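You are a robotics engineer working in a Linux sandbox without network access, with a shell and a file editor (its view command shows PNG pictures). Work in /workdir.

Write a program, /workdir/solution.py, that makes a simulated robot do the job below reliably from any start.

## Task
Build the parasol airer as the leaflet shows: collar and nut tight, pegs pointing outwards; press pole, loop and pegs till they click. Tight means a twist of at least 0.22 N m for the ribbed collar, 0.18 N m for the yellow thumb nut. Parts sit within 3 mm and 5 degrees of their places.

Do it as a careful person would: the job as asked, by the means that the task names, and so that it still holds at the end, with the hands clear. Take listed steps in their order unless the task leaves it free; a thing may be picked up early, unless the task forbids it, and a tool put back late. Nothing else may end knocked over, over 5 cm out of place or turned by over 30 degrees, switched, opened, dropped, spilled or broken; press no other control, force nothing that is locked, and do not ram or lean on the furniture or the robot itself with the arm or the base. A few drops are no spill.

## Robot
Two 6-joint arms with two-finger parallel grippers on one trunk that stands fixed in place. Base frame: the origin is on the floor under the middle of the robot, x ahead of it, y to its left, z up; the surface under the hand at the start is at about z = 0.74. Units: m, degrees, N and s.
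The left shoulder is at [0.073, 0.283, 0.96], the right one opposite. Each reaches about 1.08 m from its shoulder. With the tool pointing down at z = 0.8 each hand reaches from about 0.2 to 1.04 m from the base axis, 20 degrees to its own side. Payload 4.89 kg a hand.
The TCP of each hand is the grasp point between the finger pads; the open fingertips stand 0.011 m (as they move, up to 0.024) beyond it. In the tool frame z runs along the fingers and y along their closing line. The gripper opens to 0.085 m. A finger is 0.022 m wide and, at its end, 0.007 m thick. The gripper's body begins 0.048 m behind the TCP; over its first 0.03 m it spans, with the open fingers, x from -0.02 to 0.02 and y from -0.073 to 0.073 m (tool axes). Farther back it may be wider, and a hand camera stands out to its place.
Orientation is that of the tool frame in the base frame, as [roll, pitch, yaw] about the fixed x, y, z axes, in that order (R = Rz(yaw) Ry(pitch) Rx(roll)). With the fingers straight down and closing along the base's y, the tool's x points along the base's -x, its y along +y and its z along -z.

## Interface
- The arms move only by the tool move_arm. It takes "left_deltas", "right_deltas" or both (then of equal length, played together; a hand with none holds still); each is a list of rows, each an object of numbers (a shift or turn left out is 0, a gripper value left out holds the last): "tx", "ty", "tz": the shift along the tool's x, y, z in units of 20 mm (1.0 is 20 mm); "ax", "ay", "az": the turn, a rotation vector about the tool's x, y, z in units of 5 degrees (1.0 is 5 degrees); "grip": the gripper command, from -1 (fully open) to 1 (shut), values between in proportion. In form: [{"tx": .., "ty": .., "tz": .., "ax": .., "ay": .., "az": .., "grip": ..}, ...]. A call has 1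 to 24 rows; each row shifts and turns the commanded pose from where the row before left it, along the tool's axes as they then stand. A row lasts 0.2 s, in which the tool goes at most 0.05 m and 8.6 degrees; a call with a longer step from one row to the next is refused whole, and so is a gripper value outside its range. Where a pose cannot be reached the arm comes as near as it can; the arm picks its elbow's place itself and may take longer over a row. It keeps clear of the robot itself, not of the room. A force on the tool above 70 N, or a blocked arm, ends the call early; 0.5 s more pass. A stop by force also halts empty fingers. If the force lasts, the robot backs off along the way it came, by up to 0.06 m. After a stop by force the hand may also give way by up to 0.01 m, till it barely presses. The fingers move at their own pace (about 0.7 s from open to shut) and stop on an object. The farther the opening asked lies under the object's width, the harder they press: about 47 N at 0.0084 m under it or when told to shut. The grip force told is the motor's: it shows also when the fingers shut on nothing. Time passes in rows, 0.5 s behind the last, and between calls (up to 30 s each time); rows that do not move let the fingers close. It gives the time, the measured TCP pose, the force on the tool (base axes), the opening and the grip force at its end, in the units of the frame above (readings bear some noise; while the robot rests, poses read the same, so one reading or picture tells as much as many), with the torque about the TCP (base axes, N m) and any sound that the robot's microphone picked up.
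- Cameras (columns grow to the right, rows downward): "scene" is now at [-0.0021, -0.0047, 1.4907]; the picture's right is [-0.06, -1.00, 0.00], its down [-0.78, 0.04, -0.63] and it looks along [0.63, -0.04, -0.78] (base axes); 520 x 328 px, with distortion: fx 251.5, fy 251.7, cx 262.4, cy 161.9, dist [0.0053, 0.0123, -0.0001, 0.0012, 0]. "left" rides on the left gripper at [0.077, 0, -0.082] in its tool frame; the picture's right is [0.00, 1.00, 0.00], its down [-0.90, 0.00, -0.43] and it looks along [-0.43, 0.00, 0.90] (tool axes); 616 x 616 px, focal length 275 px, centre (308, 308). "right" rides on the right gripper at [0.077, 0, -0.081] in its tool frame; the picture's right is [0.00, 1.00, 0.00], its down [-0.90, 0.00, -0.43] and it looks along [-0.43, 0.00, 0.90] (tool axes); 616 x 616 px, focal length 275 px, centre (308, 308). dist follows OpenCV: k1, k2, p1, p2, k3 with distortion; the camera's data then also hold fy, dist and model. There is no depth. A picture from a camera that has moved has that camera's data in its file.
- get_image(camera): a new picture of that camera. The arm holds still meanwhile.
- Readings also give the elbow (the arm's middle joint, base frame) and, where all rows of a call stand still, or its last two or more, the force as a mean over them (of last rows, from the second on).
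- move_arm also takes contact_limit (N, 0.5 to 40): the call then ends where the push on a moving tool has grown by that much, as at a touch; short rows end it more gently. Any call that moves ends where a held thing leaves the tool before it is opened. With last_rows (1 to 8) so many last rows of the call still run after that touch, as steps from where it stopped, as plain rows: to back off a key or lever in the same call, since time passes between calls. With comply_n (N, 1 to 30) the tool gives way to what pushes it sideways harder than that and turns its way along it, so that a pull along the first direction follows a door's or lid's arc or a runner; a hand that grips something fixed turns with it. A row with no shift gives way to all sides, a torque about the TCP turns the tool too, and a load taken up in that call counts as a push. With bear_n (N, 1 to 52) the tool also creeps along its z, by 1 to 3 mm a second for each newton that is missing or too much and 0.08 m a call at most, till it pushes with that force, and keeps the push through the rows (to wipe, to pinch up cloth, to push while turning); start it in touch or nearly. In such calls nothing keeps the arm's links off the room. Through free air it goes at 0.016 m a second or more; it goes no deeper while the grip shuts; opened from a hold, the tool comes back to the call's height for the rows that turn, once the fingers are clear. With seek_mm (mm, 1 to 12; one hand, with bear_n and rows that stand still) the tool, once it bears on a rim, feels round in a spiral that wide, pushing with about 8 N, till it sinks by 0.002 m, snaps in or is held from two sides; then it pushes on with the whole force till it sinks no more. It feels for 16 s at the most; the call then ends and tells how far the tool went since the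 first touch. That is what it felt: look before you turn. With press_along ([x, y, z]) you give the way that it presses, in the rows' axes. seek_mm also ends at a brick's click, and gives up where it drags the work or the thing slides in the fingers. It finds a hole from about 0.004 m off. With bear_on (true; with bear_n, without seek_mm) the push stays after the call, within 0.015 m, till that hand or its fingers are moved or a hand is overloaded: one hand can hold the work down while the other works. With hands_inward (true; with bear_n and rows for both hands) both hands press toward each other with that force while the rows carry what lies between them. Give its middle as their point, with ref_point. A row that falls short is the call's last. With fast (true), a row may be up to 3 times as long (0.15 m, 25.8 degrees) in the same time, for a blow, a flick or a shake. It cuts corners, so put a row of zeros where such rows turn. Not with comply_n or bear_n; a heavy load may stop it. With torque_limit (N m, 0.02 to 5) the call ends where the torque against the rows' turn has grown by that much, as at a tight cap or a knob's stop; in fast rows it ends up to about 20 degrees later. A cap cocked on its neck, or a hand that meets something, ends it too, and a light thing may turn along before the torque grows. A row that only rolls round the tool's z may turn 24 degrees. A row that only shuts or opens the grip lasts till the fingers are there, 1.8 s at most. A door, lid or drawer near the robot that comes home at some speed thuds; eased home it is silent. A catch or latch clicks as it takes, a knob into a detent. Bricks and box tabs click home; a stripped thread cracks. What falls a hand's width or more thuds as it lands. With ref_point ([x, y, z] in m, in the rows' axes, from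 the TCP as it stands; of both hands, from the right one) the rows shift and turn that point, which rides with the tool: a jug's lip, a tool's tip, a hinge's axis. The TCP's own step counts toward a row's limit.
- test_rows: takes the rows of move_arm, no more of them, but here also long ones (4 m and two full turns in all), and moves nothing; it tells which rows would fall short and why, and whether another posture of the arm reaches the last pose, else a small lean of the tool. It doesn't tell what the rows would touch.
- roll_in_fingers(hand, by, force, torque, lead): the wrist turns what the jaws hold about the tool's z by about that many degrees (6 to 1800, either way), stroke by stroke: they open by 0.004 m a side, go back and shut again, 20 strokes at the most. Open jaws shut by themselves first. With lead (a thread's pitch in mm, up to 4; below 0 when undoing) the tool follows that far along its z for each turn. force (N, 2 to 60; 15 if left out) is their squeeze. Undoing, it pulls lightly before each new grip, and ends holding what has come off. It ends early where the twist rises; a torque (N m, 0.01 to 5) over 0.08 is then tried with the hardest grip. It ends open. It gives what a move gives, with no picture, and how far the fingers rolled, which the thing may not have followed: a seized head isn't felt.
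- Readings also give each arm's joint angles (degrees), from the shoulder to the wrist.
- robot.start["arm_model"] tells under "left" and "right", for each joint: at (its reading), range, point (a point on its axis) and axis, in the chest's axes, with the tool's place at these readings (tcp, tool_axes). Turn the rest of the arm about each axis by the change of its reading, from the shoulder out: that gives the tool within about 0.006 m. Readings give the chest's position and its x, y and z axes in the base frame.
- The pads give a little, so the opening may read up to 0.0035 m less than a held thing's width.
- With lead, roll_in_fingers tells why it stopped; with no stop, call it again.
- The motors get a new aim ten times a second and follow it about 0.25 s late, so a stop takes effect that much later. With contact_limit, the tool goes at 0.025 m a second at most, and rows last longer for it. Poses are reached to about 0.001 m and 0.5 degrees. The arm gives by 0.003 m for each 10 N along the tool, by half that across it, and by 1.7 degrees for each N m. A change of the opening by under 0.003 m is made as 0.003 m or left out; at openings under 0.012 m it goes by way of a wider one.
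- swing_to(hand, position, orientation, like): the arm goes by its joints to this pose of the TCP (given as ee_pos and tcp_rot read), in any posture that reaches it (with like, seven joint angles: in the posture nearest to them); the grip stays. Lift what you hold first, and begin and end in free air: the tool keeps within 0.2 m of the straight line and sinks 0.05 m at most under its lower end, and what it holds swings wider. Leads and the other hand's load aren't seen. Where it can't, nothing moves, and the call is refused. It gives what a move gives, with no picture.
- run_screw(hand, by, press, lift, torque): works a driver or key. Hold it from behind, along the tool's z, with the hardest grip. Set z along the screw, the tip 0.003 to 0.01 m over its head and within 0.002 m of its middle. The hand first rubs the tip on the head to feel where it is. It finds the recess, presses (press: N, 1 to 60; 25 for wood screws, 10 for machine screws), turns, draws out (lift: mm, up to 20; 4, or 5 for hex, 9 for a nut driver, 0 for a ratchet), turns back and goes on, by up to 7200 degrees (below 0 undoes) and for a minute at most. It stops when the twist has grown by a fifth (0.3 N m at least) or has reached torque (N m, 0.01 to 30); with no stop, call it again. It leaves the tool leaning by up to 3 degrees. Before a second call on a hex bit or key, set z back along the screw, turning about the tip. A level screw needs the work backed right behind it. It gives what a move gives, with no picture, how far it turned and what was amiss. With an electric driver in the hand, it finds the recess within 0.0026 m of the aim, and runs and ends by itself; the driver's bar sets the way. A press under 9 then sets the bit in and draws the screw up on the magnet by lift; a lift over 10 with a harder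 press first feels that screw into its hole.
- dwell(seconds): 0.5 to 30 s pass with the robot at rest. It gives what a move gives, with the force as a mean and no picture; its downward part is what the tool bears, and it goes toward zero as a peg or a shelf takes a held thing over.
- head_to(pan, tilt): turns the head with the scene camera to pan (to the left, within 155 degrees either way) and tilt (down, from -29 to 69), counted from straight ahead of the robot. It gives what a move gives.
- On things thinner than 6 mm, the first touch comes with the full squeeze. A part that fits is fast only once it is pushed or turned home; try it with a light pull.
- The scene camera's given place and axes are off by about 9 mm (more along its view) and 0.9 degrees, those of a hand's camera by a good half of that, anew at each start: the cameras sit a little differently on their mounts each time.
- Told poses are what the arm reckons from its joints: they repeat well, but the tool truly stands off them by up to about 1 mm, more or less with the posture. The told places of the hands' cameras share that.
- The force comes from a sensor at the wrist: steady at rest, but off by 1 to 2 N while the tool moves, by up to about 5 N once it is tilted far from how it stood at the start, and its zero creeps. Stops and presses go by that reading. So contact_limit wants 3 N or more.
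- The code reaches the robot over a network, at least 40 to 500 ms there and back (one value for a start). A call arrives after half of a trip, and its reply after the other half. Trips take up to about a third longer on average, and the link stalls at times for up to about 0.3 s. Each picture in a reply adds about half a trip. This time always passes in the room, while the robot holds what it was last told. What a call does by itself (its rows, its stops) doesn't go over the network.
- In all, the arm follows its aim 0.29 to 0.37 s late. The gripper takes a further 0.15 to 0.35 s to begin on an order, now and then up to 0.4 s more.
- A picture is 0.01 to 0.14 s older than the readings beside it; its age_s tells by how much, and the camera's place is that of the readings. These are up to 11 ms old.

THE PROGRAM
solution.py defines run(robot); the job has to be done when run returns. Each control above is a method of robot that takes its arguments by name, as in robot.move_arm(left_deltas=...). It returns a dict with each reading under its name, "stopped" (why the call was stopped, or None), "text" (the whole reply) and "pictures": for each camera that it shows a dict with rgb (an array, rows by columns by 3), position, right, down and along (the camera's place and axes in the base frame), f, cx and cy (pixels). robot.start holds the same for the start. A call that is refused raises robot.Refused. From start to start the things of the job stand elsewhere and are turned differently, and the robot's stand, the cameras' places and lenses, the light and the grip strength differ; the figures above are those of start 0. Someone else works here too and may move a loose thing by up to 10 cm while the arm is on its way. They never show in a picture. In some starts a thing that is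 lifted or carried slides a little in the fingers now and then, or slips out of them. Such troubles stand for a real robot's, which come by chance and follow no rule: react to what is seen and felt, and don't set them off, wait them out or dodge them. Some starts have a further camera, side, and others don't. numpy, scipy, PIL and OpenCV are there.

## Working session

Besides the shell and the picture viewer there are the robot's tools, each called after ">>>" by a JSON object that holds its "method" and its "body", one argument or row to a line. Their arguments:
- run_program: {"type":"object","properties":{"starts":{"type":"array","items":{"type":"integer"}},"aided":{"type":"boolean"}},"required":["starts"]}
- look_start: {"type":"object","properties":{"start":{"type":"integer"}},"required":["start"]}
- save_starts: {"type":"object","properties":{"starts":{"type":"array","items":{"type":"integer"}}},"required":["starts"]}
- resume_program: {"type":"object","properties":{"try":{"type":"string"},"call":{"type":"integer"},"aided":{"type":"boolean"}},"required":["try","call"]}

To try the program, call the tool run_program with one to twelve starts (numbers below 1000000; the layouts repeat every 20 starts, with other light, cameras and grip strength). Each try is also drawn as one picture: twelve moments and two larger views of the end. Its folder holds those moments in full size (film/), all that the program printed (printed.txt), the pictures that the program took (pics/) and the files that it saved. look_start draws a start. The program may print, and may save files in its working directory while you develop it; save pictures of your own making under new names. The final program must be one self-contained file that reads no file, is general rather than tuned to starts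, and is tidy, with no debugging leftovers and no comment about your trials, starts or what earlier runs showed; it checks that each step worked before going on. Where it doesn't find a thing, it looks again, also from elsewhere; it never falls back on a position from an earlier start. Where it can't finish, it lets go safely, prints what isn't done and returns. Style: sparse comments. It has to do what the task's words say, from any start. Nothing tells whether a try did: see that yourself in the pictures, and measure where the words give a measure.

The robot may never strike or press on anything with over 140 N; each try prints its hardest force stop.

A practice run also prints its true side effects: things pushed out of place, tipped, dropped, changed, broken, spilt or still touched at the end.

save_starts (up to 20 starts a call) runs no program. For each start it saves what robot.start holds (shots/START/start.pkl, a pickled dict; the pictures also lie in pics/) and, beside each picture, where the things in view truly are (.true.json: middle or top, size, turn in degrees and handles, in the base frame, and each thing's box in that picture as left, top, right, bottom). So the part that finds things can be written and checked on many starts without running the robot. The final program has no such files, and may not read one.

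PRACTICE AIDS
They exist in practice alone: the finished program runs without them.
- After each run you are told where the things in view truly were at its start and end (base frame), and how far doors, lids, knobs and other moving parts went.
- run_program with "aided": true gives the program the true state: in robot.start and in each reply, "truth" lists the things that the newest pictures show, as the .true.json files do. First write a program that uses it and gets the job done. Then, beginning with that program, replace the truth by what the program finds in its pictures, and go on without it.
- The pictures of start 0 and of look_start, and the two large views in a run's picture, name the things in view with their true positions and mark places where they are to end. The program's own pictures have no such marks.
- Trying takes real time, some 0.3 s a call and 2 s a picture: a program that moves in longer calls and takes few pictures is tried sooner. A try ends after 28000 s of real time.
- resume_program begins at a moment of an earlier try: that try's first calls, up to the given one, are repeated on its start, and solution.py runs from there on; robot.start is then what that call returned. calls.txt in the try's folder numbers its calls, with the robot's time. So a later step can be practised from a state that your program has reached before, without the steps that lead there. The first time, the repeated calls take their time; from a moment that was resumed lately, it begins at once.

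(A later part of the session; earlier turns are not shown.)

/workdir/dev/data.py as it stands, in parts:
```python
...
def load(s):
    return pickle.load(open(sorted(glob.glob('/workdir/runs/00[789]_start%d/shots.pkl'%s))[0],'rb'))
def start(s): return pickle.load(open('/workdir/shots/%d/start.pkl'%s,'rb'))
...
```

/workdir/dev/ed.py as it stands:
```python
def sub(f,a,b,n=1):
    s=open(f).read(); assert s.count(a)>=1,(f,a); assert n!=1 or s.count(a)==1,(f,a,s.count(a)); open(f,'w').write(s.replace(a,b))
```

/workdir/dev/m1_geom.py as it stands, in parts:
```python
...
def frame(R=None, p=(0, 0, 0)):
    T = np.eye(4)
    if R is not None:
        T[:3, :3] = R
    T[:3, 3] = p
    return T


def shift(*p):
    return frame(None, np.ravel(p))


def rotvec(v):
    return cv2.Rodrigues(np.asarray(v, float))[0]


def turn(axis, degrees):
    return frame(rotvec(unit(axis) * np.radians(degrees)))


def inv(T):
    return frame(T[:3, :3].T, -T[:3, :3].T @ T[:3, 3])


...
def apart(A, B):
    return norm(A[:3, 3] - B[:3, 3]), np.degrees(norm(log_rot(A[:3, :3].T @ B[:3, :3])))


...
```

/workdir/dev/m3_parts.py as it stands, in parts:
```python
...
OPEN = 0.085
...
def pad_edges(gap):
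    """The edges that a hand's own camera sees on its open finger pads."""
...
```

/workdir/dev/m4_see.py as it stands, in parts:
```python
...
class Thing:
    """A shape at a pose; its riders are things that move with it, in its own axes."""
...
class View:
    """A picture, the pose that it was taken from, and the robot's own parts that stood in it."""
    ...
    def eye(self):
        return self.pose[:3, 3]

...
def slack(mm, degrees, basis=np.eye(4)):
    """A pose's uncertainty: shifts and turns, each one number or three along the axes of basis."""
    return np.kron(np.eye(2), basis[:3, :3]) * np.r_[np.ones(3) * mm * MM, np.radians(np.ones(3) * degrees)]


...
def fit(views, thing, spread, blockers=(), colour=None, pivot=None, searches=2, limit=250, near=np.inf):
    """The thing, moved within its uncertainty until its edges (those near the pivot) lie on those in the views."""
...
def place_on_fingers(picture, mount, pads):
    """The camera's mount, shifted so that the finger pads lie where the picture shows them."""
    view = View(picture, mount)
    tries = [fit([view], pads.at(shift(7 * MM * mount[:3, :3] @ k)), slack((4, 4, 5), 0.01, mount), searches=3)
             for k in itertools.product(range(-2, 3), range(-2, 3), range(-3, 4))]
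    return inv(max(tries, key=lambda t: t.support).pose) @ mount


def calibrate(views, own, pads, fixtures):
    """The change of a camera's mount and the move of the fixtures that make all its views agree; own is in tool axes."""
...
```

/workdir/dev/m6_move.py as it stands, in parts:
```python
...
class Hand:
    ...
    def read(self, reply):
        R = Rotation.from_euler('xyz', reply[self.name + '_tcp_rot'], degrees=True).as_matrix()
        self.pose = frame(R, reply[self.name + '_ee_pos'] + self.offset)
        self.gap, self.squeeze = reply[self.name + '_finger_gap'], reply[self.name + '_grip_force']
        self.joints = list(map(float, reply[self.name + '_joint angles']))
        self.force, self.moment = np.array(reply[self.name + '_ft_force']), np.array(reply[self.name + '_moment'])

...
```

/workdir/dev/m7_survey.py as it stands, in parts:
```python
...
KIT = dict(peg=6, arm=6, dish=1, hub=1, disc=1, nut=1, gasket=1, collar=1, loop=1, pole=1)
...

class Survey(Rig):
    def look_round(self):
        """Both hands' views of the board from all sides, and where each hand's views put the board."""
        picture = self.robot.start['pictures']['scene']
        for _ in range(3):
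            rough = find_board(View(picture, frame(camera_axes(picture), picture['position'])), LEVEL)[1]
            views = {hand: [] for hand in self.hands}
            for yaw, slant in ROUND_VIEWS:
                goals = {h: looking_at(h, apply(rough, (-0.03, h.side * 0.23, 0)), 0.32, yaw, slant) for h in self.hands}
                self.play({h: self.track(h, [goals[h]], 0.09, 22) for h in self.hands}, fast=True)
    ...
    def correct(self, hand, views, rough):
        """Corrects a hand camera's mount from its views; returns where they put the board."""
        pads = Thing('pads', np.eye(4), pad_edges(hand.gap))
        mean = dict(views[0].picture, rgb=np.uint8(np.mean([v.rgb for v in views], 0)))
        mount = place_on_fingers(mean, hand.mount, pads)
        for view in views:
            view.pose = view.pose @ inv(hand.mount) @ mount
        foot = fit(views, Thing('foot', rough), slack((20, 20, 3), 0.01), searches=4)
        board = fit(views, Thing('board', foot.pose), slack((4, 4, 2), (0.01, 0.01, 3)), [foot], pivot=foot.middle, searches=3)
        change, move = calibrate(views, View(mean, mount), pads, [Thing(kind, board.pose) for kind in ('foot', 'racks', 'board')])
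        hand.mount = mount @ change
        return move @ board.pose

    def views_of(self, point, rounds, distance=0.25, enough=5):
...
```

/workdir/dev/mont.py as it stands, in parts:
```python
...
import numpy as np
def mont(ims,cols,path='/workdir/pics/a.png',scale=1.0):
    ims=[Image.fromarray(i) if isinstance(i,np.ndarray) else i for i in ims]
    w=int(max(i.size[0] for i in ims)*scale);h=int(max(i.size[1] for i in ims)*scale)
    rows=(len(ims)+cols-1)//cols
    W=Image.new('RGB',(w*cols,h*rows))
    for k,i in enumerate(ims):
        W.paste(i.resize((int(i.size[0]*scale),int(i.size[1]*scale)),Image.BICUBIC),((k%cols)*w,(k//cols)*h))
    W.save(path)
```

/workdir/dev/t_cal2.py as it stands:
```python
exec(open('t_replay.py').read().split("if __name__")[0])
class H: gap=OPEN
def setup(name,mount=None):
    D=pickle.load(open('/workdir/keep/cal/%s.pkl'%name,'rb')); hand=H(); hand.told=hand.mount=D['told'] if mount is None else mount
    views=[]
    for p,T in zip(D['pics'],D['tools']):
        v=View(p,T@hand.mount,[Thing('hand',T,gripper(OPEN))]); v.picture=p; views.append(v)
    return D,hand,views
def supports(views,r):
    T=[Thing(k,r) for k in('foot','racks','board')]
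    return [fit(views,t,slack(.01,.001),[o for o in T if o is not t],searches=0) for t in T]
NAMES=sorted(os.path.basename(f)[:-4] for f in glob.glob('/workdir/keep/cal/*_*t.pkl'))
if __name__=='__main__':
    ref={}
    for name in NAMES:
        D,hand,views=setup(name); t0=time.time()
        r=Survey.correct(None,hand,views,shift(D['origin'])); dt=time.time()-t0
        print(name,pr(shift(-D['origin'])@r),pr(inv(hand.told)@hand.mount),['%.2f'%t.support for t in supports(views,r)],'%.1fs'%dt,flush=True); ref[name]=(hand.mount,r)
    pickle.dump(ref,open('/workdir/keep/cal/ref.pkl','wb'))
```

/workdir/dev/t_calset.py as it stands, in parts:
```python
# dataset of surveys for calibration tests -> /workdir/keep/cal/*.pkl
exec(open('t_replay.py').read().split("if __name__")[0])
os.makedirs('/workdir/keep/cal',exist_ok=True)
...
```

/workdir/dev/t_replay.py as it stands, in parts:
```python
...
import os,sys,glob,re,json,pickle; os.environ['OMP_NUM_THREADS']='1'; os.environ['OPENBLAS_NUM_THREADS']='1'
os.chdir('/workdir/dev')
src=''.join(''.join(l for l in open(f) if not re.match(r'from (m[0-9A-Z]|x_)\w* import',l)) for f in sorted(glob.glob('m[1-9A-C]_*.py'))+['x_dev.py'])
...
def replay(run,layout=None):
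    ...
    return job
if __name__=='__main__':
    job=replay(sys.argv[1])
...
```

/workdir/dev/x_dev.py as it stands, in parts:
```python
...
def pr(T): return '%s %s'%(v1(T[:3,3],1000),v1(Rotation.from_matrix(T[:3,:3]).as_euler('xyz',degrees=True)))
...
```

```bash
cd /workdir/dev; cat > t.py <<'E'
from t_cal2 import *
rng=np.random.default_rng(0)
for name in sys.argv[1:]:
    D,hand,views=setup(name)
    pads = Thing('pads', np.eye(4), pad_edges(hand.gap))
    mean = dict(views[0].picture, rgb=np.uint8(np.mean([v.rgb for v in views], 0)))
    m0=place_on_fingers(mean,hand.mount,pads); print(name,'pads',pr(inv(hand.told)@m0))
    res=[]
    for k in range(14):
        mount=m0@frame(rotvec(np.radians(rng.normal(size=3)*.4*(k>0))),np.zeros(3))
        mount=inv(fit([View(mean,mount)],pads,slack(1.5,.01)).pose)@mount
        for v,T in zip(views,D['tools']): v.pose=T@mount
        B=shift(D['origin']); own=View(mean,mount)
        for it in range(3):
            change,move=calibrate(views,own,pads,[Thing(kind,B) for kind in('foot','racks','board')]); mount=mount@change; B=move@B
            S=supports(views,B)
            if it in(0,2): res.append((sum(t.support*t.seen for t in S)/sum(t.seen for t in S),k,it,pr(shift(-D['origin'])@B),pr(inv(hand.told)@mount),['%.2f'%t.support for t in S],'%.2f'%fit([own],pads,slack(.001,.001),searches=0).support))
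    for r in sorted(res)[::-1][::4]+res[:2]: print('  %.3f'%r[0],*r[1:])
E
python3 t.py 111_right 116_left & python3 t.py 100_left 111_left > /tmp/o2; wait; cat /tmp/o2
```

```text
111_right pads (-0.6 0.6 14.1) (-0.0 -0.0 0.0)
  0.467 3 0 (-0.1 -0.2 -1.1) (0.0 0.0 -0.0) (0.5 -0.3 14.5) (-0.6 -0.4 0.4) ['0.51', '0.39', '0.53'] 0.87
  0.466 9 2 (-0.2 -0.2 -1.1) (0.0 0.0 -0.0) (0.5 -0.3 14.5) (-0.6 -0.4 0.4) ['0.51', '0.39', '0.53'] 0.87
  0.465 11 2 (-0.1 -0.4 -1.2) (0.0 0.0 -0.0) (0.6 -0.3 14.5) (-0.6 -0.4 0.4) ['0.52', '0.39', '0.52'] 0.87
  0.464 6 2 (-0.0 -0.4 -1.3) (0.0 0.0 -0.0) (0.6 -0.3 14.4) (-0.6 -0.5 0.4) ['0.52', '0.39', '0.51'] 0.87
  0.462 4 2 (-0.3 -0.0 -1.0) (0.0 0.0 -0.0) (0.5 -0.4 14.5) (-0.7 -0.4 0.4) ['0.51', '0.38', '0.54'] 0.87
  0.416 4 0 (0.6 -0.0 -1.0) (0.0 0.0 -0.3) (0.6 -0.5 14.5) (-0.7 -0.5 0.4) ['0.47', '0.32', '0.50'] 0.87
  0.237 6 0 (1.3 -0.8 -2.0) (0.0 0.0 -0.4) (-0.3 0.7 14.0) (0.1 -0.0 0.3) ['0.31', '0.18', '0.23'] 0.80
  0.454 0 0 (0.3 -0.4 -1.8) (0.0 0.0 -0.1) (0.7 -0.2 14.4) (-0.5 -0.5 0.4) ['0.52', '0.39', '0.46'] 0.87
  0.466 0 2 (-0.1 -0.3 -1.2) (0.0 0.0 -0.0) (0.5 -0.3 14.5) (-0.6 -0.4 0.4) ['0.52', '0.39', '0.52'] 0.87
116_left pads (-2.9 -0.4 5.7) (0.0 -0.0 -0.0)
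  0.551 13 0 (0.1 0.4 -0.2) (0.0 0.0 -0.3) (-0.3 -0.7 4.9) (-0.4 -1.4 -0.0) ['0.46', '0.60', '0.47'] 0.86
  0.550 0 2 (0.2 0.5 -0.3) (0.0 0.0 -0.3) (-0.3 -0.7 4.9) (-0.4 -1.5 -0.0) ['0.47', '0.60', '0.47'] 0.86
  0.550 11 2 (0.2 0.5 -0.3) (0.0 0.0 -0.3) (-0.3 -0.7 4.9) (-0.4 -1.5 -0.0) ['0.47', '0.60', '0.47'] 0.86
  0.434 11 0 (1.2 0.3 -0.4) (0.0 0.0 0.0) (-1.1 -0.6 5.0) (-0.4 -1.1 -0.2) ['0.39', '0.46', '0.38'] 0.89
  0.315 2 2 (2.6 -1.3 -0.3) (0.0 0.0 0.6) (-2.7 -0.3 4.9) (-0.2 -0.4 -0.4) ['0.27', '0.34', '0.25'] 0.85
  0.303 8 2 (3.2 -1.5 -0.3) (0.0 0.0 0.8) (-3.3 -0.2 4.9) (-0.1 -0.1 -0.5) ['0.25', '0.33', '0.25'] 0.82
  0.278 8 0 (1.9 -0.3 -1.0) (0.0 0.0 0.7) (-4.1 -0.1 5.7) (0.2 0.5 -0.2) ['0.22', '0.32', '0.18'] 0.63
  0.309 0 0 (2.6 -1.1 -0.2) (0.0 0.0 0.6) (-2.8 -0.3 4.9) (-0.2 -0.3 -0.4) ['0.27', '0.34', '0.25'] 0.84
  0.550 0 2 (0.2 0.5 -0.3) (0.0 0.0 -0.3) (-0.3 -0.7 4.9) (-0.4 -1.5 -0.0) ['0.47', '0.60', '0.47'] 0.86
100_left pads (-2.5 4.9 -11.0) (-0.0 0.0 0.0)
  0.480 9 2 (-2.5 1.9 -2.8) (0.0 0.0 -0.5) (0.2 5.3 -11.3) (0.3 -0.9 0.9) ['0.42', '0.52', '0.40'] 0.80
  0.479 8 2 (-2.5 1.8 -2.8) (0.0 0.0 -0.5) (0.2 5.3 -11.3) (0.3 -0.9 0.9) ['0.42', '0.52', '0.40'] 0.80
  0.479 7 2 (-2.5 1.8 -2.8) (0.0 0.0 -0.5) (0.2 5.3 -11.3) (0.3 -0.9 0.9) ['0.42', '0.52', '0.40'] 0.80
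  0.479 6 2 (-2.5 1.8 -2.8) (0.0 0.0 -0.5) (0.2 5.3 -11.3) (0.3 -0.9 0.9) ['0.42', '0.52', '0.40'] 0.80
  0.475 1 0 (-2.3 1.4 -2.8) (0.0 0.0 -0.5) (0.1 5.3 -11.3) (0.3 -0.9 0.8) ['0.39', '0.52', '0.41'] 0.81
  0.474 13 0 (-2.1 1.3 -3.0) (0.0 0.0 -0.5) (0.1 5.3 -11.2) (0.3 -0.9 0.8) ['0.38', '0.52', '0.41'] 0.83
  0.472 11 0 (-2.1 1.3 -2.8) (0.0 0.0 -0.4) (-0.0 5.3 -11.2) (0.3 -0.8 0.8) ['0.38', '0.52', '0.41'] 0.82
  0.474 0 0 (-2.2 1.4 -2.8) (0.0 0.0 -0.5) (0.0 5.3 -11.3) (0.3 -0.9 0.8) ['0.39', '0.52', '0.41'] 0.82
  0.479 0 2 (-2.5 1.8 -2.8) (0.0 0.0 -0.5) (0.2 5.3 -11.3) (0.3 -0.9 0.9) ['0.42', '0.52', '0.40'] 0.80
111_left pads (-0.7 2.3 -2.4) (0.0 -0.0 -0.0)
  0.456 4 2 (-2.1 1.0 -0.8) (0.0 0.0 -0.3) (1.3 2.8 -2.9) (0.2 -1.0 -0.1) ['0.39', '0.48', '0.44'] 0.76
  0.456 5 2 (-2.1 1.0 -0.8) (0.0 0.0 -0.3) (1.3 2.8 -2.9) (0.2 -1.0 -0.1) ['0.39', '0.48', '0.44'] 0.76
  0.456 13 2 (-2.1 1.0 -0.8) (0.0 0.0 -0.3) (1.3 2.8 -2.9) (0.2 -1.0 -0.1) ['0.39', '0.48', '0.44'] 0.76
  0.456 12 2 (-2.1 1.0 -0.8) (0.0 0.0 -0.3) (1.3 2.8 -2.9) (0.2 -1.0 -0.1) ['0.39', '0.48', '0.44'] 0.76
  0.455 7 0 (-2.1 1.0 -0.8) (0.0 0.0 -0.3) (1.3 2.7 -2.9) (0.2 -1.0 -0.0) ['0.39', '0.48', '0.45'] 0.76
  0.450 3 0 (-1.9 1.0 -0.8) (0.0 0.0 -0.3) (1.3 2.7 -2.9) (0.2 -1.0 -0.0) ['0.38', '0.47', '0.45'] 0.76
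  0.322 8 0 (0.2 0.4 -0.1) (0.0 0.0 0.3) (0.1 2.7 -2.7) (0.2 -0.5 -0.2) ['0.26', '0.35', '0.28'] 0.78
  0.455 0 0 (-2.0 1.0 -0.8) (0.0 0.0 -0.3) (1.3 2.7 -2.9) (0.2 -1.0 -0.1) ['0.38', '0.48', '0.45'] 0.76
  0.456 0 2 (-2.1 1.0 -0.8) (0.0 0.0 -0.3) (1.3 2.8 -2.9) (0.2 -1.0 -0.1) ['0.39', '0.48', '0.44'] 0.76
```

```bash
cd /workdir/dev; cp -r /workdir/dev /workdir/dev_bak_ctx12; python3 - <<'E'
from ed import sub
sub('m7_survey.py','''        mount = place_on_fingers(mean, hand.mount, pads)
        for view in views:
            view.pose = view.pose @ inv(hand.mount) @ mount
        foot = fit(views, Thing('foot', rough), slack((20, 20, 3), 0.01), searches=4)
        board = fit(views, Thing('board', foot.pose), slack((4, 4, 2), (0.01, 0.01, 3)), [foot], pivot=foot.middle, searches=3)
        change, move = calibrate(views, View(mean, mount), pads, [Thing(kind, board.pose) for kind in ('foot', 'racks', 'board')])
        hand.mount = mount @ change
        return move @ board.pose
''','''        tools, placed = [view.pose @ inv(hand.mount) for view in views], place_on_fingers(mean, hand.mount, pads)

        def seen_from(mount):
            for view, tool in zip(views, tools):
                view.pose = tool @ mount
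            return views

        def refined(mount, place):
            for _ in range(2):
                change, move = calibrate(seen_from(mount), View(mean, mount), pads, fixtures(place))
                mount, place = mount @ change, move @ place
            things = fixtures(place)
            fits = [fit(views, t, slack(0.01, 0.001), [o for o in things if o is not t], searches=0) for t in things]
            return np.mean([t.support for t in fits]), mount, place

        tries = []
        for lean in np.vstack([np.zeros(3), np.eye(3), -np.eye(3)]):
            mount = frame(rotvec(np.radians(0.9) * placed[:3, :3] @ lean)) @ placed
            foot = fit(seen_from(mount), Thing('foot', rough), slack((20, 20, 3), 0.01), searches=4)
            board = fit(views, Thing('board', foot.pose), slack((4, 4, 2), (0.01, 0.01, 3)), [foot], pivot=foot.middle, searches=3)
            tries.append(refined(mount, board.pose))
        _, hand.mount, place = refined(*max(tries, key=lambda each: each[0])[1:])
        log('tries', hand.name, ['%.2f' % t[0] for t in tries], '%.3f' % _)
        return place
''')
sub('m7_survey.py','''class Survey(Rig):
''','''def fixtures(place):
    return [Thing(kind, place) for kind in ('foot', 'racks', 'board')]


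class Survey(Rig):
''')
sub('t_cal2.py',"class H: gap=OPEN","class H: gap=OPEN; name=''")
E
grep -n "^def frame" -A6 m1_geom.py
cat > t.py <<'E'
from t_cal2 import *
ref={}
for name in NAMES[int(sys.argv[1])::2]:
    D,hand,views=setup(name); t0=time.time()
    r=Survey.correct(None,hand,views,shift(D['origin'])); dt=time.time()-t0
    print(name,pr(shift(-D['origin'])@r),pr(inv(hand.told)@hand.mount),['%.2f'%t.support for t in supports(views,r)],'%.1fs'%dt,flush=True); ref[name]=(hand.mount,r)
pickle.dump(ref,open('/workdir/keep/cal/ref%s.pkl'%sys.argv[1],'wb'))
E
python3 t.py 0 > /tmp/o1 & python3 t.py 1 > /tmp/o2; wait; cat /tmp/o1 /tmp/o2 | paste - - | sed "s/'//g; s/(-\?0.0 -\?0.0 /(/; s/tries//"
```

```text
32:def frame(R=None, p=(0, 0, 0)):
33-    T = np.eye(4)
34-    if R is not None:
35-        T[:3, :3] = R
36-    T[:3, 3] = p
37-    return T
38-
  [0.45, 0.45, 0.45, 0.45, 0.45, 0.45, 0.45] 0.447	100_left (-2.5 1.9 -2.8) (-0.5) (0.2 5.3 -11.3) (0.3 -0.9 0.9) [0.42, 0.52, 0.40] 12.6s
  [0.49, 0.49, 0.49, 0.49, 0.49, 0.49, 0.49] 0.493	102_left (-1.1 1.6 -0.1) (-0.3) (-4.5 -3.4 3.1) (0.3 -0.2 0.3) [0.43, 0.53, 0.52] 12.6s
  [0.50, 0.50, 0.50, 0.50, 0.50, 0.50, 0.50] 0.500	105_left (-1.7 -0.2 -1.6) (-0.3) (5.4 1.7 -3.9) (0.3 -0.5 0.6) [0.45, 0.54, 0.51] 12.1s
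  [0.48, 0.48, 0.48, 0.48, 0.48, 0.48, 0.48] 0.478	10_left (-0.5 0.1 -0.3) (-0.2) (1.1 -1.4 -1.4) (0.0 -0.3 0.2) [0.44, 0.55, 0.45] 12.5s
  [0.44, 0.21, 0.17, 0.42, 0.23, 0.44, 0.44] 0.437	111_left (-2.1 1.0 -0.8) (-0.3) (1.3 2.8 -2.9) (0.2 -1.0 -0.1) [0.39, 0.48, 0.44] 12.7s
  [0.47, 0.26, 0.25, 0.40, 0.51, 0.51, 0.51] 0.512	116_left (0.2 0.5 -0.3) (-0.3) (-0.3 -0.7 4.9) (-0.4 -1.5 -0.0) [0.47, 0.60, 0.47] 12.1s
  [0.57, 0.57, 0.57, 0.57, 0.56, 0.56, 0.57] 0.566	11_left (0.3 0.9 0.4) (-0.0) (-0.7 -8.2 -3.7) (0.2 0.5 -0.3) [0.52, 0.60, 0.57] 11.9s
  [0.51, 0.51, 0.51, 0.51, 0.51, 0.51, 0.51] 0.513	128_left (-2.7 0.7 -0.3) (-0.4) (-2.8 1.6 -5.1) (-0.2 -0.2 0.2) [0.45, 0.57, 0.51] 12.3s
  [0.58, 0.56, 0.58, 0.58, 0.58, 0.37, 0.58] 0.583	12_left (-0.4 0.2 -0.7) (-0.1) (5.4 3.3 -2.7) (0.0 0.5 0.1) [0.53, 0.66, 0.56] 12.7s
  [0.51, 0.51, 0.52, 0.49, 0.25, 0.50, 0.51] 0.506	13_left (-0.4 1.0 -0.6) (-0.0) (-1.1 3.6 1.3) (0.3 -0.8 -0.2) [0.44, 0.60, 0.48] 12.1s
  [0.54, 0.54, 0.54, 0.54, 0.54, 0.54, 0.54] 0.544	14_left (0.0 0.6 -0.6) (0.1) (-0.2 -1.8 4.6) (0.1 -0.3 -0.1) [0.48, 0.59, 0.56] 12.7s
  [0.53, 0.31, 0.53, 0.54, 0.53, 0.53, 0.53] 0.532	15_left (0.3 1.2 -0.1) (0.1) (3.2 0.3 6.1) (-0.2 -0.2 0.0) [0.48, 0.58, 0.53] 13.1s
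  [0.53, 0.53, 0.53, 0.53, 0.53, 0.53, 0.53] 0.532	16_left (-0.5 0.8 -0.2) (-0.0) (-5.3 -1.3 5.8) (0.1 -0.6 -0.0) [0.46, 0.61, 0.52] 13.9s
  [0.44, 0.44, 0.44, 0.44, 0.22, 0.44, 0.44] 0.444	1_left (-0.1 -0.2 -0.2) (0.0) (5.2 3.3 -0.5) (0.6 0.5 -0.4) [0.42, 0.52, 0.40] 13.6s
  [0.50, 0.50, 0.50, 0.50, 0.50, 0.49, 0.50] 0.502	2_left (-0.3 -0.1 -0.7) (-0.1) (-2.8 -3.3 -7.7) (-0.1 0.4 0.2) [0.45, 0.52, 0.53] 13.9s
  [0.47, 0.47, 0.47, 0.47, 0.47, 0.46, 0.47] 0.469	3_left (-0.6 -0.7 -0.1) (-0.2) (3.4 -5.1 7.9) (-0.3 -0.1 0.3) [0.46, 0.50, 0.44] 12.7s
  [0.47, 0.47, 0.47, 0.47, 0.47, 0.47, 0.47] 0.466	4_left (0.1 1.0 -1.3) (0.1) (-4.1 1.1 0.5) (0.3 -0.3 -0.1) [0.47, 0.49, 0.44] 13.3s
  [0.46, 0.46, 0.46, 0.46, 0.46, 0.46, 0.46] 0.461	5_left (-1.6 0.1 -0.7) (-0.2) (-1.2 0.6 4.9) (0.4 0.1 -0.1) [0.41, 0.51, 0.46] 13.1s
  [0.42, 0.26, 0.42, 0.42, 0.42, 0.40, 0.41] 0.419	6_left (-0.4 1.0 -0.9) (-0.0) (-2.9 4.2 2.3) (-0.2 0.0 0.3) [0.38, 0.47, 0.40] 13.8s
  [0.47, 0.47, 0.47, 0.47, 0.46, 0.46, 0.47] 0.466	7_left (-0.5 0.7 -0.3) (-0.1) (-1.5 -2.6 -3.8) (-0.1 -0.5 0.5) [0.46, 0.48, 0.45] 14.3s
  [0.49, 0.50, 0.50, 0.49, 0.48, 0.48, 0.49] 0.486	8_left (1.2 2.6 -0.6) (0.2) (-4.8 -3.5 5.2) (-0.1 -0.1 -0.7) [0.42, 0.55, 0.49] 13.9s
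  [0.54, 0.54, 0.54, 0.54, 0.26, 0.54, 0.54] 0.541	9_left (0.8 0.0 0.2) (-0.0) (0.2 -3.3 -1.2) (0.3 -0.3 0.1) [0.50, 0.57, 0.55] 14.4s
  [0.50, 0.50, 0.50, 0.50, 0.49, 0.50, 0.50] 0.500	100_right (0.0 -1.6 -0.9) (-0.1) (-0.4 -2.5 -0.8) (0.3 -0.1 0.3) [0.57, 0.38, 0.55] 9.7s
  [0.41, 0.40, 0.40, 0.41, 0.41, 0.40, 0.41] 0.409	102_right (0.0 -0.5 -0.8) (-0.0) (0.9 2.8 -1.2) (-0.2 -0.1 -0.2) [0.45, 0.28, 0.49] 9.7s
  [0.48, 0.48, 0.32, 0.48, 0.45, 0.49, 0.48] 0.485	105_right (-0.2 -0.8 -1.2) (-0.1) (2.7 0.4 6.0) (0.4 -0.3 0.1) [0.56, 0.35, 0.55] 9.9s
  [0.42, 0.42, 0.23, 0.42, 0.42, 0.42, 0.42] 0.422	10_right (0.6 -1.9 -0.9) (-0.0) (0.5 -1.7 2.4) (0.4 -0.4 -0.4) [0.50, 0.32, 0.44] 9.7s
  [0.44, 0.44, 0.45, 0.47, 0.47, 0.47, 0.47] 0.476	111_right (-0.2 -0.3 -1.1) (-0.0) (0.5 -0.3 14.5) (-0.6 -0.4 0.4) [0.51, 0.39, 0.53] 9.8s
  [0.42, 0.36, 0.35, 0.40, 0.42, 0.42, 0.42] 0.418	116_right (0.6 -0.4 -0.3) (0.0) (-2.5 2.3 -5.7) (-0.1 -0.4 -0.2) [0.44, 0.32, 0.49] 9.7s
  [0.47, 0.47, 0.43, 0.46, 0.47, 0.47, 0.47] 0.474	11_right (0.5 -1.7 0.0) (-0.1) (3.5 8.0 1.8) (-0.1 -0.5 0.4) [0.56, 0.35, 0.51] 10.6s
  [0.43, 0.40, 0.42, 0.43, 0.44, 0.43, 0.43] 0.437	128_right (-0.4 -1.1 -1.3) (0.0) (4.3 -1.2 3.7) (-0.4 0.6 -0.6) [0.46, 0.35, 0.50] 9.6s
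  [0.40, 0.40, 0.37, 0.40, 0.40, 0.40, 0.40] 0.402	12_right (-0.3 -0.7 -0.9) (-0.0) (-0.0 1.1 4.2) (0.0 -0.3 -0.1) [0.45, 0.30, 0.46] 10.3s
  [0.49, 0.50, 0.49, 0.49, 0.48, 0.50, 0.50] 0.496	13_right (-0.3 -0.4 -0.2) (0.1) (-4.0 -2.7 0.8) (0.4 -0.1 -0.0) [0.55, 0.39, 0.55] 10.4s
  [0.43, 0.43, 0.40, 0.43, 0.43, 0.43, 0.43] 0.433	14_right (-0.7 0.0 -1.0) (0.2) (-4.8 5.3 13.3) (-0.3 -0.3 0.2) [0.49, 0.32, 0.49] 9.9s
  [0.42, 0.29, 0.40, 0.42, 0.42, 0.24, 0.41] 0.423	15_right (-1.1 0.1 -0.6) (0.1) (-0.7 -5.5 7.5) (-0.8 0.3 -0.2) [0.46, 0.30, 0.51] 10.4s
  [0.49, 0.29, 0.49, 0.49, 0.49, 0.29, 0.48] 0.491	16_right (-1.0 -0.2 -0.7) (-0.0) (2.5 -4.9 6.3) (-0.7 0.3 0.0) [0.51, 0.40, 0.57] 10.0s
  [0.45, 0.45, 0.45, 0.45, 0.45, 0.45, 0.45] 0.452	1_right (1.0 -1.4 -0.9) (-0.1) (2.3 2.3 -18.0) (0.1 0.1 -0.6) [0.51, 0.36, 0.49] 10.3s
  [0.46, 0.46, 0.45, 0.46, 0.46, 0.45, 0.45] 0.457	2_right (-0.4 0.4 -0.6) (0.1) (-0.4 1.4 6.7) (0.0 0.1 0.0) [0.50, 0.32, 0.55] 10.7s
  [0.47, 0.46, 0.42, 0.47, 0.47, 0.34, 0.47] 0.466	3_right (0.2 -2.1 -1.0) (0.0) (1.5 1.2 -5.4) (-0.4 0.2 -0.1) [0.55, 0.33, 0.51] 10.8s
  [0.47, 0.47, 0.47, 0.47, 0.47, 0.48, 0.47] 0.471	4_right (-0.8 -1.1 -1.0) (0.0) (-2.9 -0.0 -3.3) (0.3 0.2 -0.2) [0.53, 0.35, 0.54] 10.5s
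  [0.43, 0.43, 0.44, 0.43, 0.42, 0.43, 0.43] 0.430	5_right (-1.0 -1.2 -1.5) (0.0) (0.9 5.5 -4.0) (0.7 -0.2 -0.1) [0.51, 0.31, 0.46] 10.8s
  [0.51, 0.51, 0.51, 0.51, 0.41, 0.49, 0.51] 0.512	6_right (-0.8 0.2 -1.3) (0.2) (-2.4 -3.7 5.7) (0.5 0.2 0.1) [0.55, 0.39, 0.60] 10.7s
  [0.49, 0.49, 0.40, 0.49, 0.49, 0.49, 0.49] 0.494	7_right (-0.3 -1.9 -1.2) (-0.1) (0.9 -2.0 -0.5) (0.0 -0.3 -0.4) [0.61, 0.40, 0.47] 10.0s
  [0.52, 0.53, 0.37, 0.52, 0.52, 0.53, 0.53] 0.529	8_right (0.2 -0.4 -0.4) (0.0) (-1.8 -3.0 -5.8) (0.0 -0.3 -0.1) [0.58, 0.43, 0.58] 10.3s
  [0.49, 0.32, 0.41, 0.49, 0.49, 0.47, 0.49] 0.486	9_right (0.1 -1.3 -0.9) (0.0) (-1.5 -0.8 -2.3) (-0.5 0.1 -0.2) [0.54, 0.37, 0.55] 10.7s
```

```bash
cd /workdir/dev; cat > t_cal3.py <<'E'
from t_cal2 import *
import t_cal2; t_cal2.LOG[0]=open('/dev/null','w')
ref={**pickle.load(open('/workdir/keep/cal/ref0.pkl','rb')),**pickle.load(open('/workdir/keep/cal/ref1.pkl','rb'))}
rng=np.random.default_rng(int(sys.argv[1])); bad=n=0; t0=time.time()
while time.time()-t0<520:
    name=NAMES[rng.integers(len(NAMES))]; M,B=ref[name]
    e=frame(rotvec(np.radians(rng.normal(size=3)*.65)),rng.normal(size=3)*[.005,.005,.009]); off=rng.normal(size=2)*.012; yaw=rng.choice([0,0,0,3,-3])
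    D,hand,views=setup(name,M@inv(e))
    r=Survey.correct(None,hand,views,shift(*D['origin'][:2]+off,.749)@turn(Z,yaw)); n+=1
    d,a=apart(r,B); md,ma=apart(M,hand.mount)
    if d>.0015 or a>.3 or ma>.25: bad+=1; print(name,pr(e),v1(off,1000),yaw,'-> %.1f %.2f mount %.1f %.2f'%(d*1000,a,md*1000,ma),['%.2f'%t.support for t in supports(views,r)],flush=True)
print(bad,'of',n)
E
python3 t_cal3.py 1 > /tmp/o1 & python3 t_cal3.py 2 > /tmp/o2; wait; cat /tmp/o1 /tmp/o2
```

```text
0 of 47
0 of 48
```

```bash
cd /workdir; cd dev; cat > t.py <<'E'
s=open('t_replay.py').read().split("if __name__")[0]
exec(s.replace("os.chdir('/workdir/dev')","os.chdir(sys.argv[2])"))
oc=Survey.correct
def c(self,hand,views,rough):
    r=oc(self,hand,views,rough); print(hand.name,pr(rough),pr(r),pr(inv(hand.told)@hand.mount),['%.2f'%fit(views,Thing(k,r),slack(.01,.001)).support for k in('foot','racks','board')])
    return r
Survey.correct=c
KIT.clear()
replay(sys.argv[1])
E
python3 t.py 051_start111 /workdir/dev_bak_ctx12; python3 t.py 051_start111 /workdir/dev; ls ../runs/051_start111/film ../runs/051_start105/film
```

```text
left (755.0 -5.0 749.0) (0.0 0.0 3.0) (735.4 11.6 747.8) (0.0 0.0 0.4) (-2.9 2.3 -2.7) (0.2 -0.3 -0.4) ['0.35', '0.47', '0.40']
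right (755.0 -5.0 749.0) (0.0 0.0 3.0) (736.4 8.2 744.1) (0.0 0.0 0.0) (0.8 0.2 14.2) (-0.2 -0.5 0.4) ['0.34', '0.32', '0.34']
tries left ['0.41', '0.41', '0.41', '0.41', '0.41', '0.41', '0.41'] 0.411
left (755.0 -5.0 749.0) (0.0 0.0 3.0) (735.4 11.5 747.9) (-0.0 0.0 0.4) (-2.9 2.3 -2.7) (0.2 -0.3 -0.4) ['0.34', '0.48', '0.40']
tries right ['0.44', '0.28', '0.46', '0.47', '0.47', '0.45', '0.47'] 0.474
right (755.0 -5.0 749.0) (0.0 0.0 3.0) (734.7 10.0 748.0) (0.0 -0.0 -0.0) (0.6 -0.5 14.5) (-0.7 -0.4 0.4) ['0.50', '0.38', '0.53']
../runs/051_start105/film:
00_0s.png
01_68s.png
02_115s.png
03_169s.png
04_316s.png
05_437s.png
06_619s.png
07_868s.png
08_1241s.png
09_1453s.png
10_1700s.png
11_1931s.png

../runs/051_start111/film:
00_0s.png
01_54s.png
02_97s.png
03_156s.png
04_208s.png
05_264s.png
06_347s.png
07_453s.png
08_574s.png
09_821s.png
10_1039s.png
11_1242s.png
```

View /workdir/runs/051_start111/film.png

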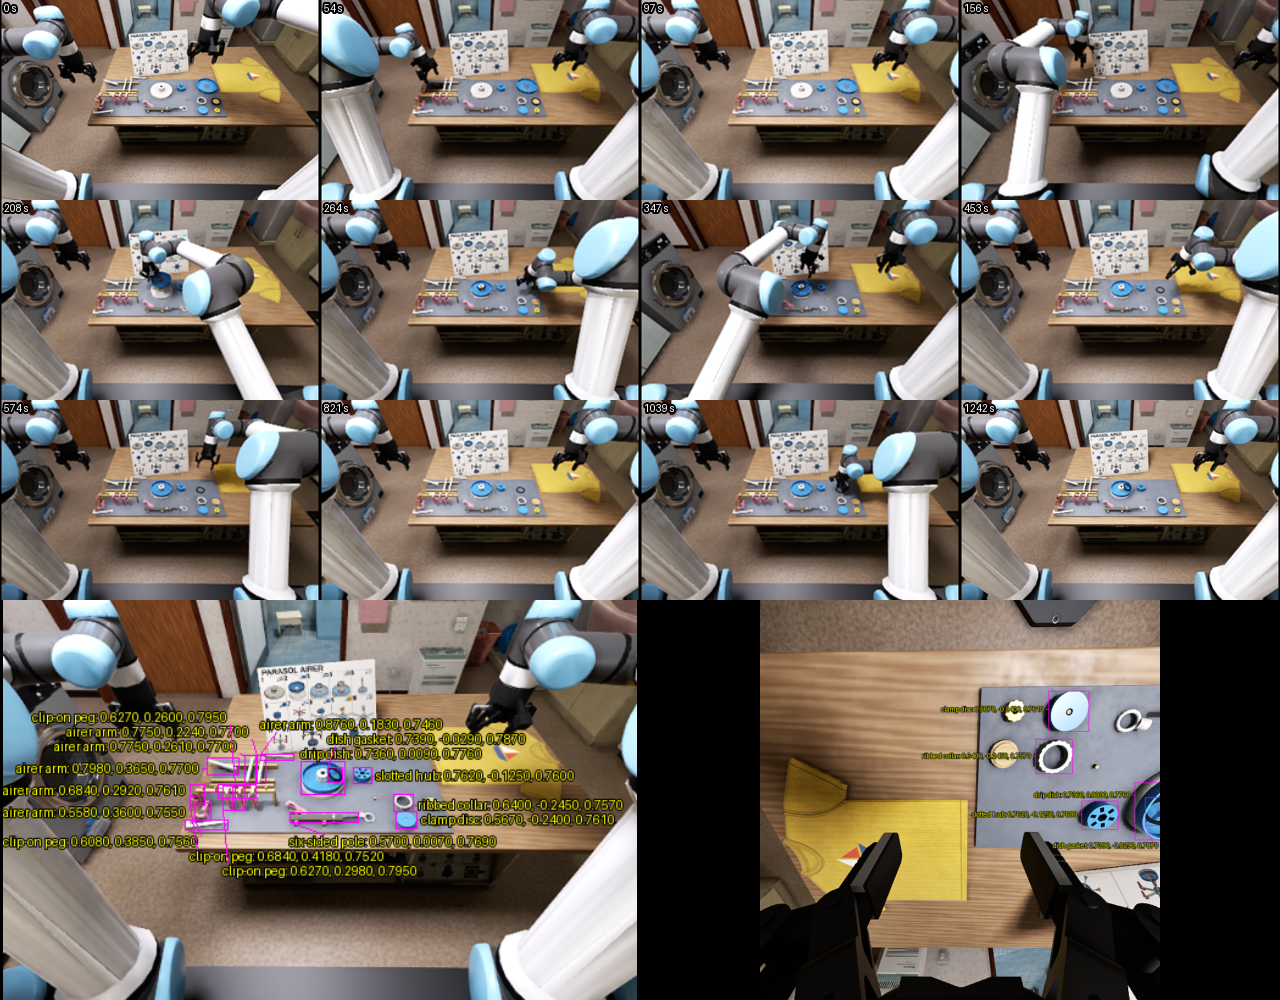

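```bash
cd /workdir/dev; cat > t.py <<'E'
exec(open('t_replay.py').read().split("if __name__")[0])
for s in (108,111,116,105,0,1,2,3,4,5):
    st=pickle.load(open('/workdir/shots/%d/start.pkl'%s,'rb'))
    print(s,[pr(Hand(st,h).told) for h in('left','right')],st['pictures']['left']['f'],st['left_tcp_rot'],st['left_finger_gap'])
for s in (111,116,105):
  for f in sorted(glob.glob('/workdir/keep/051_start%d/pics/*_left.json'%s))[:7]: print(s,open(f).read())
E
python3 t.py | cut -c1-230
```

```text
108 ['(77.2 -1.0 -81.7) (-25.5 -0.0 90.0)', '(76.9 -0.1 -81.3) (-25.4 -0.0 90.0)'] 274.8 [180.0, 0.0, 180.0] 0.085
111 ['(76.9 1.4 -82.1) (-25.5 0.0 90.0)', '(76.8 -0.2 -81.3) (-25.5 -0.0 90.0)'] 274.8 [-179.9, -0.1, -180.0] 0.0853
116 ['(76.1 -0.0 -81.8) (-25.5 0.1 89.9)', '(77.1 0.1 -81.5) (-25.5 0.0 89.9)'] 274.8 [-180.0, 0.0, 180.0] 0.0851
105 ['(76.4 -0.3 -81.7) (-25.5 0.0 90.0)', '(77.0 -0.0 -81.6) (-25.4 0.0 90.0)'] 274.8 [-179.9, -0.2, -180.0] 0.085
0 ['(75.9 -1.0 -81.7) (-25.5 0.1 90.0)', '(77.2 0.2 -81.4) (-25.6 0.0 90.0)'] 274.8 [180.0, 0.0, 180.0] 0.0851
1 ['(75.9 0.4 -81.7) (-25.5 -0.1 90.0)', '(74.0 -0.2 -74.8) (-25.5 -0.1 90.0)'] 274.8 [-180.0, 0.0, -180.0] 0.0853
2 ['(77.3 1.4 -81.9) (-25.6 0.0 89.9)', '(76.6 -0.3 -81.3) (-25.6 0.1 89.9)'] 274.8 [-180.0, 0.0, 179.9] 0.0852
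3 ['(77.9 -0.3 -81.8) (-25.5 -0.1 90.0)', '(76.9 0.2 -81.2) (-25.6 -0.0 90.1)'] 274.8 [-180.0, 0.1, 179.9] 0.0852
4 ['(78.0 -0.8 -82.0) (-25.5 0.0 89.9)', '(77.0 0.2 -81.6) (-25.4 0.0 89.9)'] 274.8 [-179.8, -0.1, 180.0] 0.085
5 ['(75.8 0.0 -82.0) (-25.4 -0.1 90.0)', '(77.0 -0.2 -81.4) (-25.4 0.0 89.9)'] 274.8 [179.9, 0.0, 179.9] 0.0853
111 {"position": [0.4648, 0.3745, 1.1006], "right": [-0.0002, 1.0, -0.0015], "down": [0.9037, 0.0008, 0.4283], "along": [0.4283, -0.0013, -0.9037], "f": 274.8, "cx": 308.0, "cy": 308.0, "age_s": 0.096}
111 {"position": [0.6964, 0.2232, 1.0685], "right": [-0.0002, 1.0, 0.0014], "down": [0.9664, -0.0002, 0.2569], "along": [0.2569, 0.0014, -0.9664], "f": 274.8, "cx": 308.0, "cy": 308.0, "age_s": 0.067}
111 {"position": [0.6732, 0.3699, 1.0315], "right": [0.9669, 0.2552, 0.0007], "down": [0.195, -0.7405, 0.6431], "along": [0.1647, -0.6217, -0.7658], "f": 274.8, "cx": 308.0, "cy": 308.0, "age_s": 0.074}
111 {"position": [0.8276, 0.3054, 1.0364], "right": [0.5722, -0.8201, -0.0051], "down": [-0.6427, -0.4523, 0.6182], "along": [-0.5094, -0.3504, -0.786], "f": 274.8, "cx": 308.0, "cy": 308.0, "age_s": 0.085}
111 {"position": [0.5533, 0.2233, 1.0266], "right": [-0.0006, 1.0, 0.0037], "down": [0.745, -0.002, 0.667], "along": [0.667, 0.0032, -0.745], "f": 274.8, "cx": 308.0, "cy": 308.0, "age_s": 0.085}
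111 {"position": [0.6761, 0.0791, 1.0317], "right": [-0.9664, 0.2569, 0.0007], "down": [0.1974, 0.7407, 0.6421], "along": [0.1645, 0.6207, -0.7666], "f": 274.8, "cx": 308.0, "cy": 308.0, "age_s": 0.086}
111 {"position": [0.8288, 0.1451, 1.0365], "right": [-0.5751, -0.8181, -0.0049], "down": [-0.6465, 0.4509, 0.6154], "along": [-0.5012, 0.3571, -0.7882], "f": 274.8, "cx": 308.0, "cy": 308.0, "age_s": 0.077}
116 {"position": [0.4098, 0.4025, 1.1353], "right": [-0.0021, 1.0, 0.0011], "down": [0.9026, 0.0015, 0.4305], "along": [0.4305, 0.0019, -0.9026], "f": 274.8, "cx": 308.0, "cy": 308.0, "age_s": 0.018}
116 {"position": [0.5925, 0.2248, 1.0678], "right": [-0.0017, 1.0, 0.0041], "down": [0.9653, 0.0005, 0.2614], "along": [0.2613, 0.0043, -0.9653], "f": 274.8, "cx": 308.0, "cy": 308.0, "age_s": 0.033}
116 {"position": [0.5714, 0.3708, 1.0316], "right": [0.9649, 0.2624, 0.0034], "down": [0.1988, -0.7389, 0.6437], "along": [0.1714, -0.6205, -0.7652], "f": 274.8, "cx": 308.0, "cy": 308.0, "age_s": 0.025}
116 {"position": [0.7261, 0.3062, 1.0366], "right": [0.5747, -0.8184, 0.0023], "down": [-0.6475, -0.4529, 0.6128], "along": [-0.5005, -0.3536, -0.7902], "f": 274.8, "cx": 308.0, "cy": 308.0, "age_s": 0.036}
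116 {"position": [0.4504, 0.225, 1.0265], "right": [-0.0023, 1.0, 0.0042], "down": [0.7438, -0.0011, 0.6684], "along": [0.6684, 0.0046, -0.7438], "f": 274.8, "cx": 308.0, "cy": 308.0, "age_s": 0.03}
116 {"position": [0.5717, 0.0792, 1.0309], "right": [-0.9667, 0.2561, 0.0003], "down": [0.196, 0.7393, 0.6442], "along": [0.1647, 0.6228, -0.7648], "f": 274.8, "cx": 308.0, "cy": 308.0, "age_s": 0.031}
116 {"position": [0.7267, 0.1447, 1.0364], "right": [-0.5718, -0.8204, 0.0002], "down": [-0.6476, 0.4516, 0.6136], "along": [-0.5036, 0.3508, -0.7896], "f": 274.8, "cx": 308.0, "cy": 308.0, "age_s": 0.033}
105 {"position": [0.496, 0.2262, 1.158], "right": [-0.0007, 1.0, -0.0011], "down": [0.9042, 0.001, 0.4271], "along": [0.4271, -0.0008, -0.9042], "f": 274.8, "cx": 308.0, "cy": 308.0, "age_s": 0.032}
105 {"position": [0.7227, 0.0901, 1.0682], "right": [-0.0009, 1.0, -0.0005], "down": [0.965, 0.001, 0.2622], "along": [0.2622, -0.0003, -0.965], "f": 274.8, "cx": 308.0, "cy": 308.0, "age_s": 0.032}
105 {"position": [0.7024, 0.2358, 1.0319], "right": [0.9666, 0.2563, 0.0006], "down": [0.1962, -0.7414, 0.6417], "along": [0.165, -0.6202, -0.7669], "f": 274.8, "cx": 308.0, "cy": 308.0, "age_s": 0.049}
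105 {"position": [0.8566, 0.1709, 1.0366], "right": [0.5744, -0.8185, 0.0001], "down": [-0.6458, -0.4531, 0.6146], "along": [-0.503, -0.3531, -0.7888], "f": 274.8, "cx": 308.0, "cy": 308.0, "age_s": 0.033}
105 {"position": [0.5801, 0.0902, 1.0261], "right": [0.0015, 1.0, 0.0039], "down": [0.7414, -0.0038, 0.6711], "along": [0.6711, 0.0018, -0.7414], "f": 274.8, "cx": 308.0, "cy": 308.0, "age_s": 0.052}
105 {"position": [0.7013, -0.0555, 1.0312], "right": [-0.9659, 0.2587, -0.0017], "down": [0.1971, 0.7401, 0.643], "along": [0.1675, 0.6207, -0.7659], "f": 274.8, "cx": 308.0, "cy": 308.0, "age_s": 0.029}
105 {"position": [0.8554, 0.0089, 1.037], "right": [-0.5717, -0.8205, 0.0014], "down": [-0.6463, 0.4515, 0.6152], "along": [-0.5054, 0.3508, -0.7884], "f": 274.8, "cx": 308.0, "cy": 308.0, "age_s": 0.043}
```

```bash
cd /workdir/dev; python3 - <<'E'
import cv2,glob,numpy as np
fs=sorted(glob.glob('/workdir/runs/051_start105/film/*.png')); ims=[cv2.imread(f) for f in fs]; print(ims[0].shape)
h,w=ims[0].shape[:2]
cr=[cv2.putText(cv2.resize(i[int(.2*h):int(.62*h),int(.3*w):int(.72*w)],(400,250)),f.split('/')[-1],(5,20),0,.6,(0,255,255),2) for i,f in zip(ims,fs)]
cv2.imwrite('/workdir/pics/a.png',np.vstack([np.hstack(cr[k:k+3]) for k in range(0,12,3)]))
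E
```

```text
(400, 640, 3)
```

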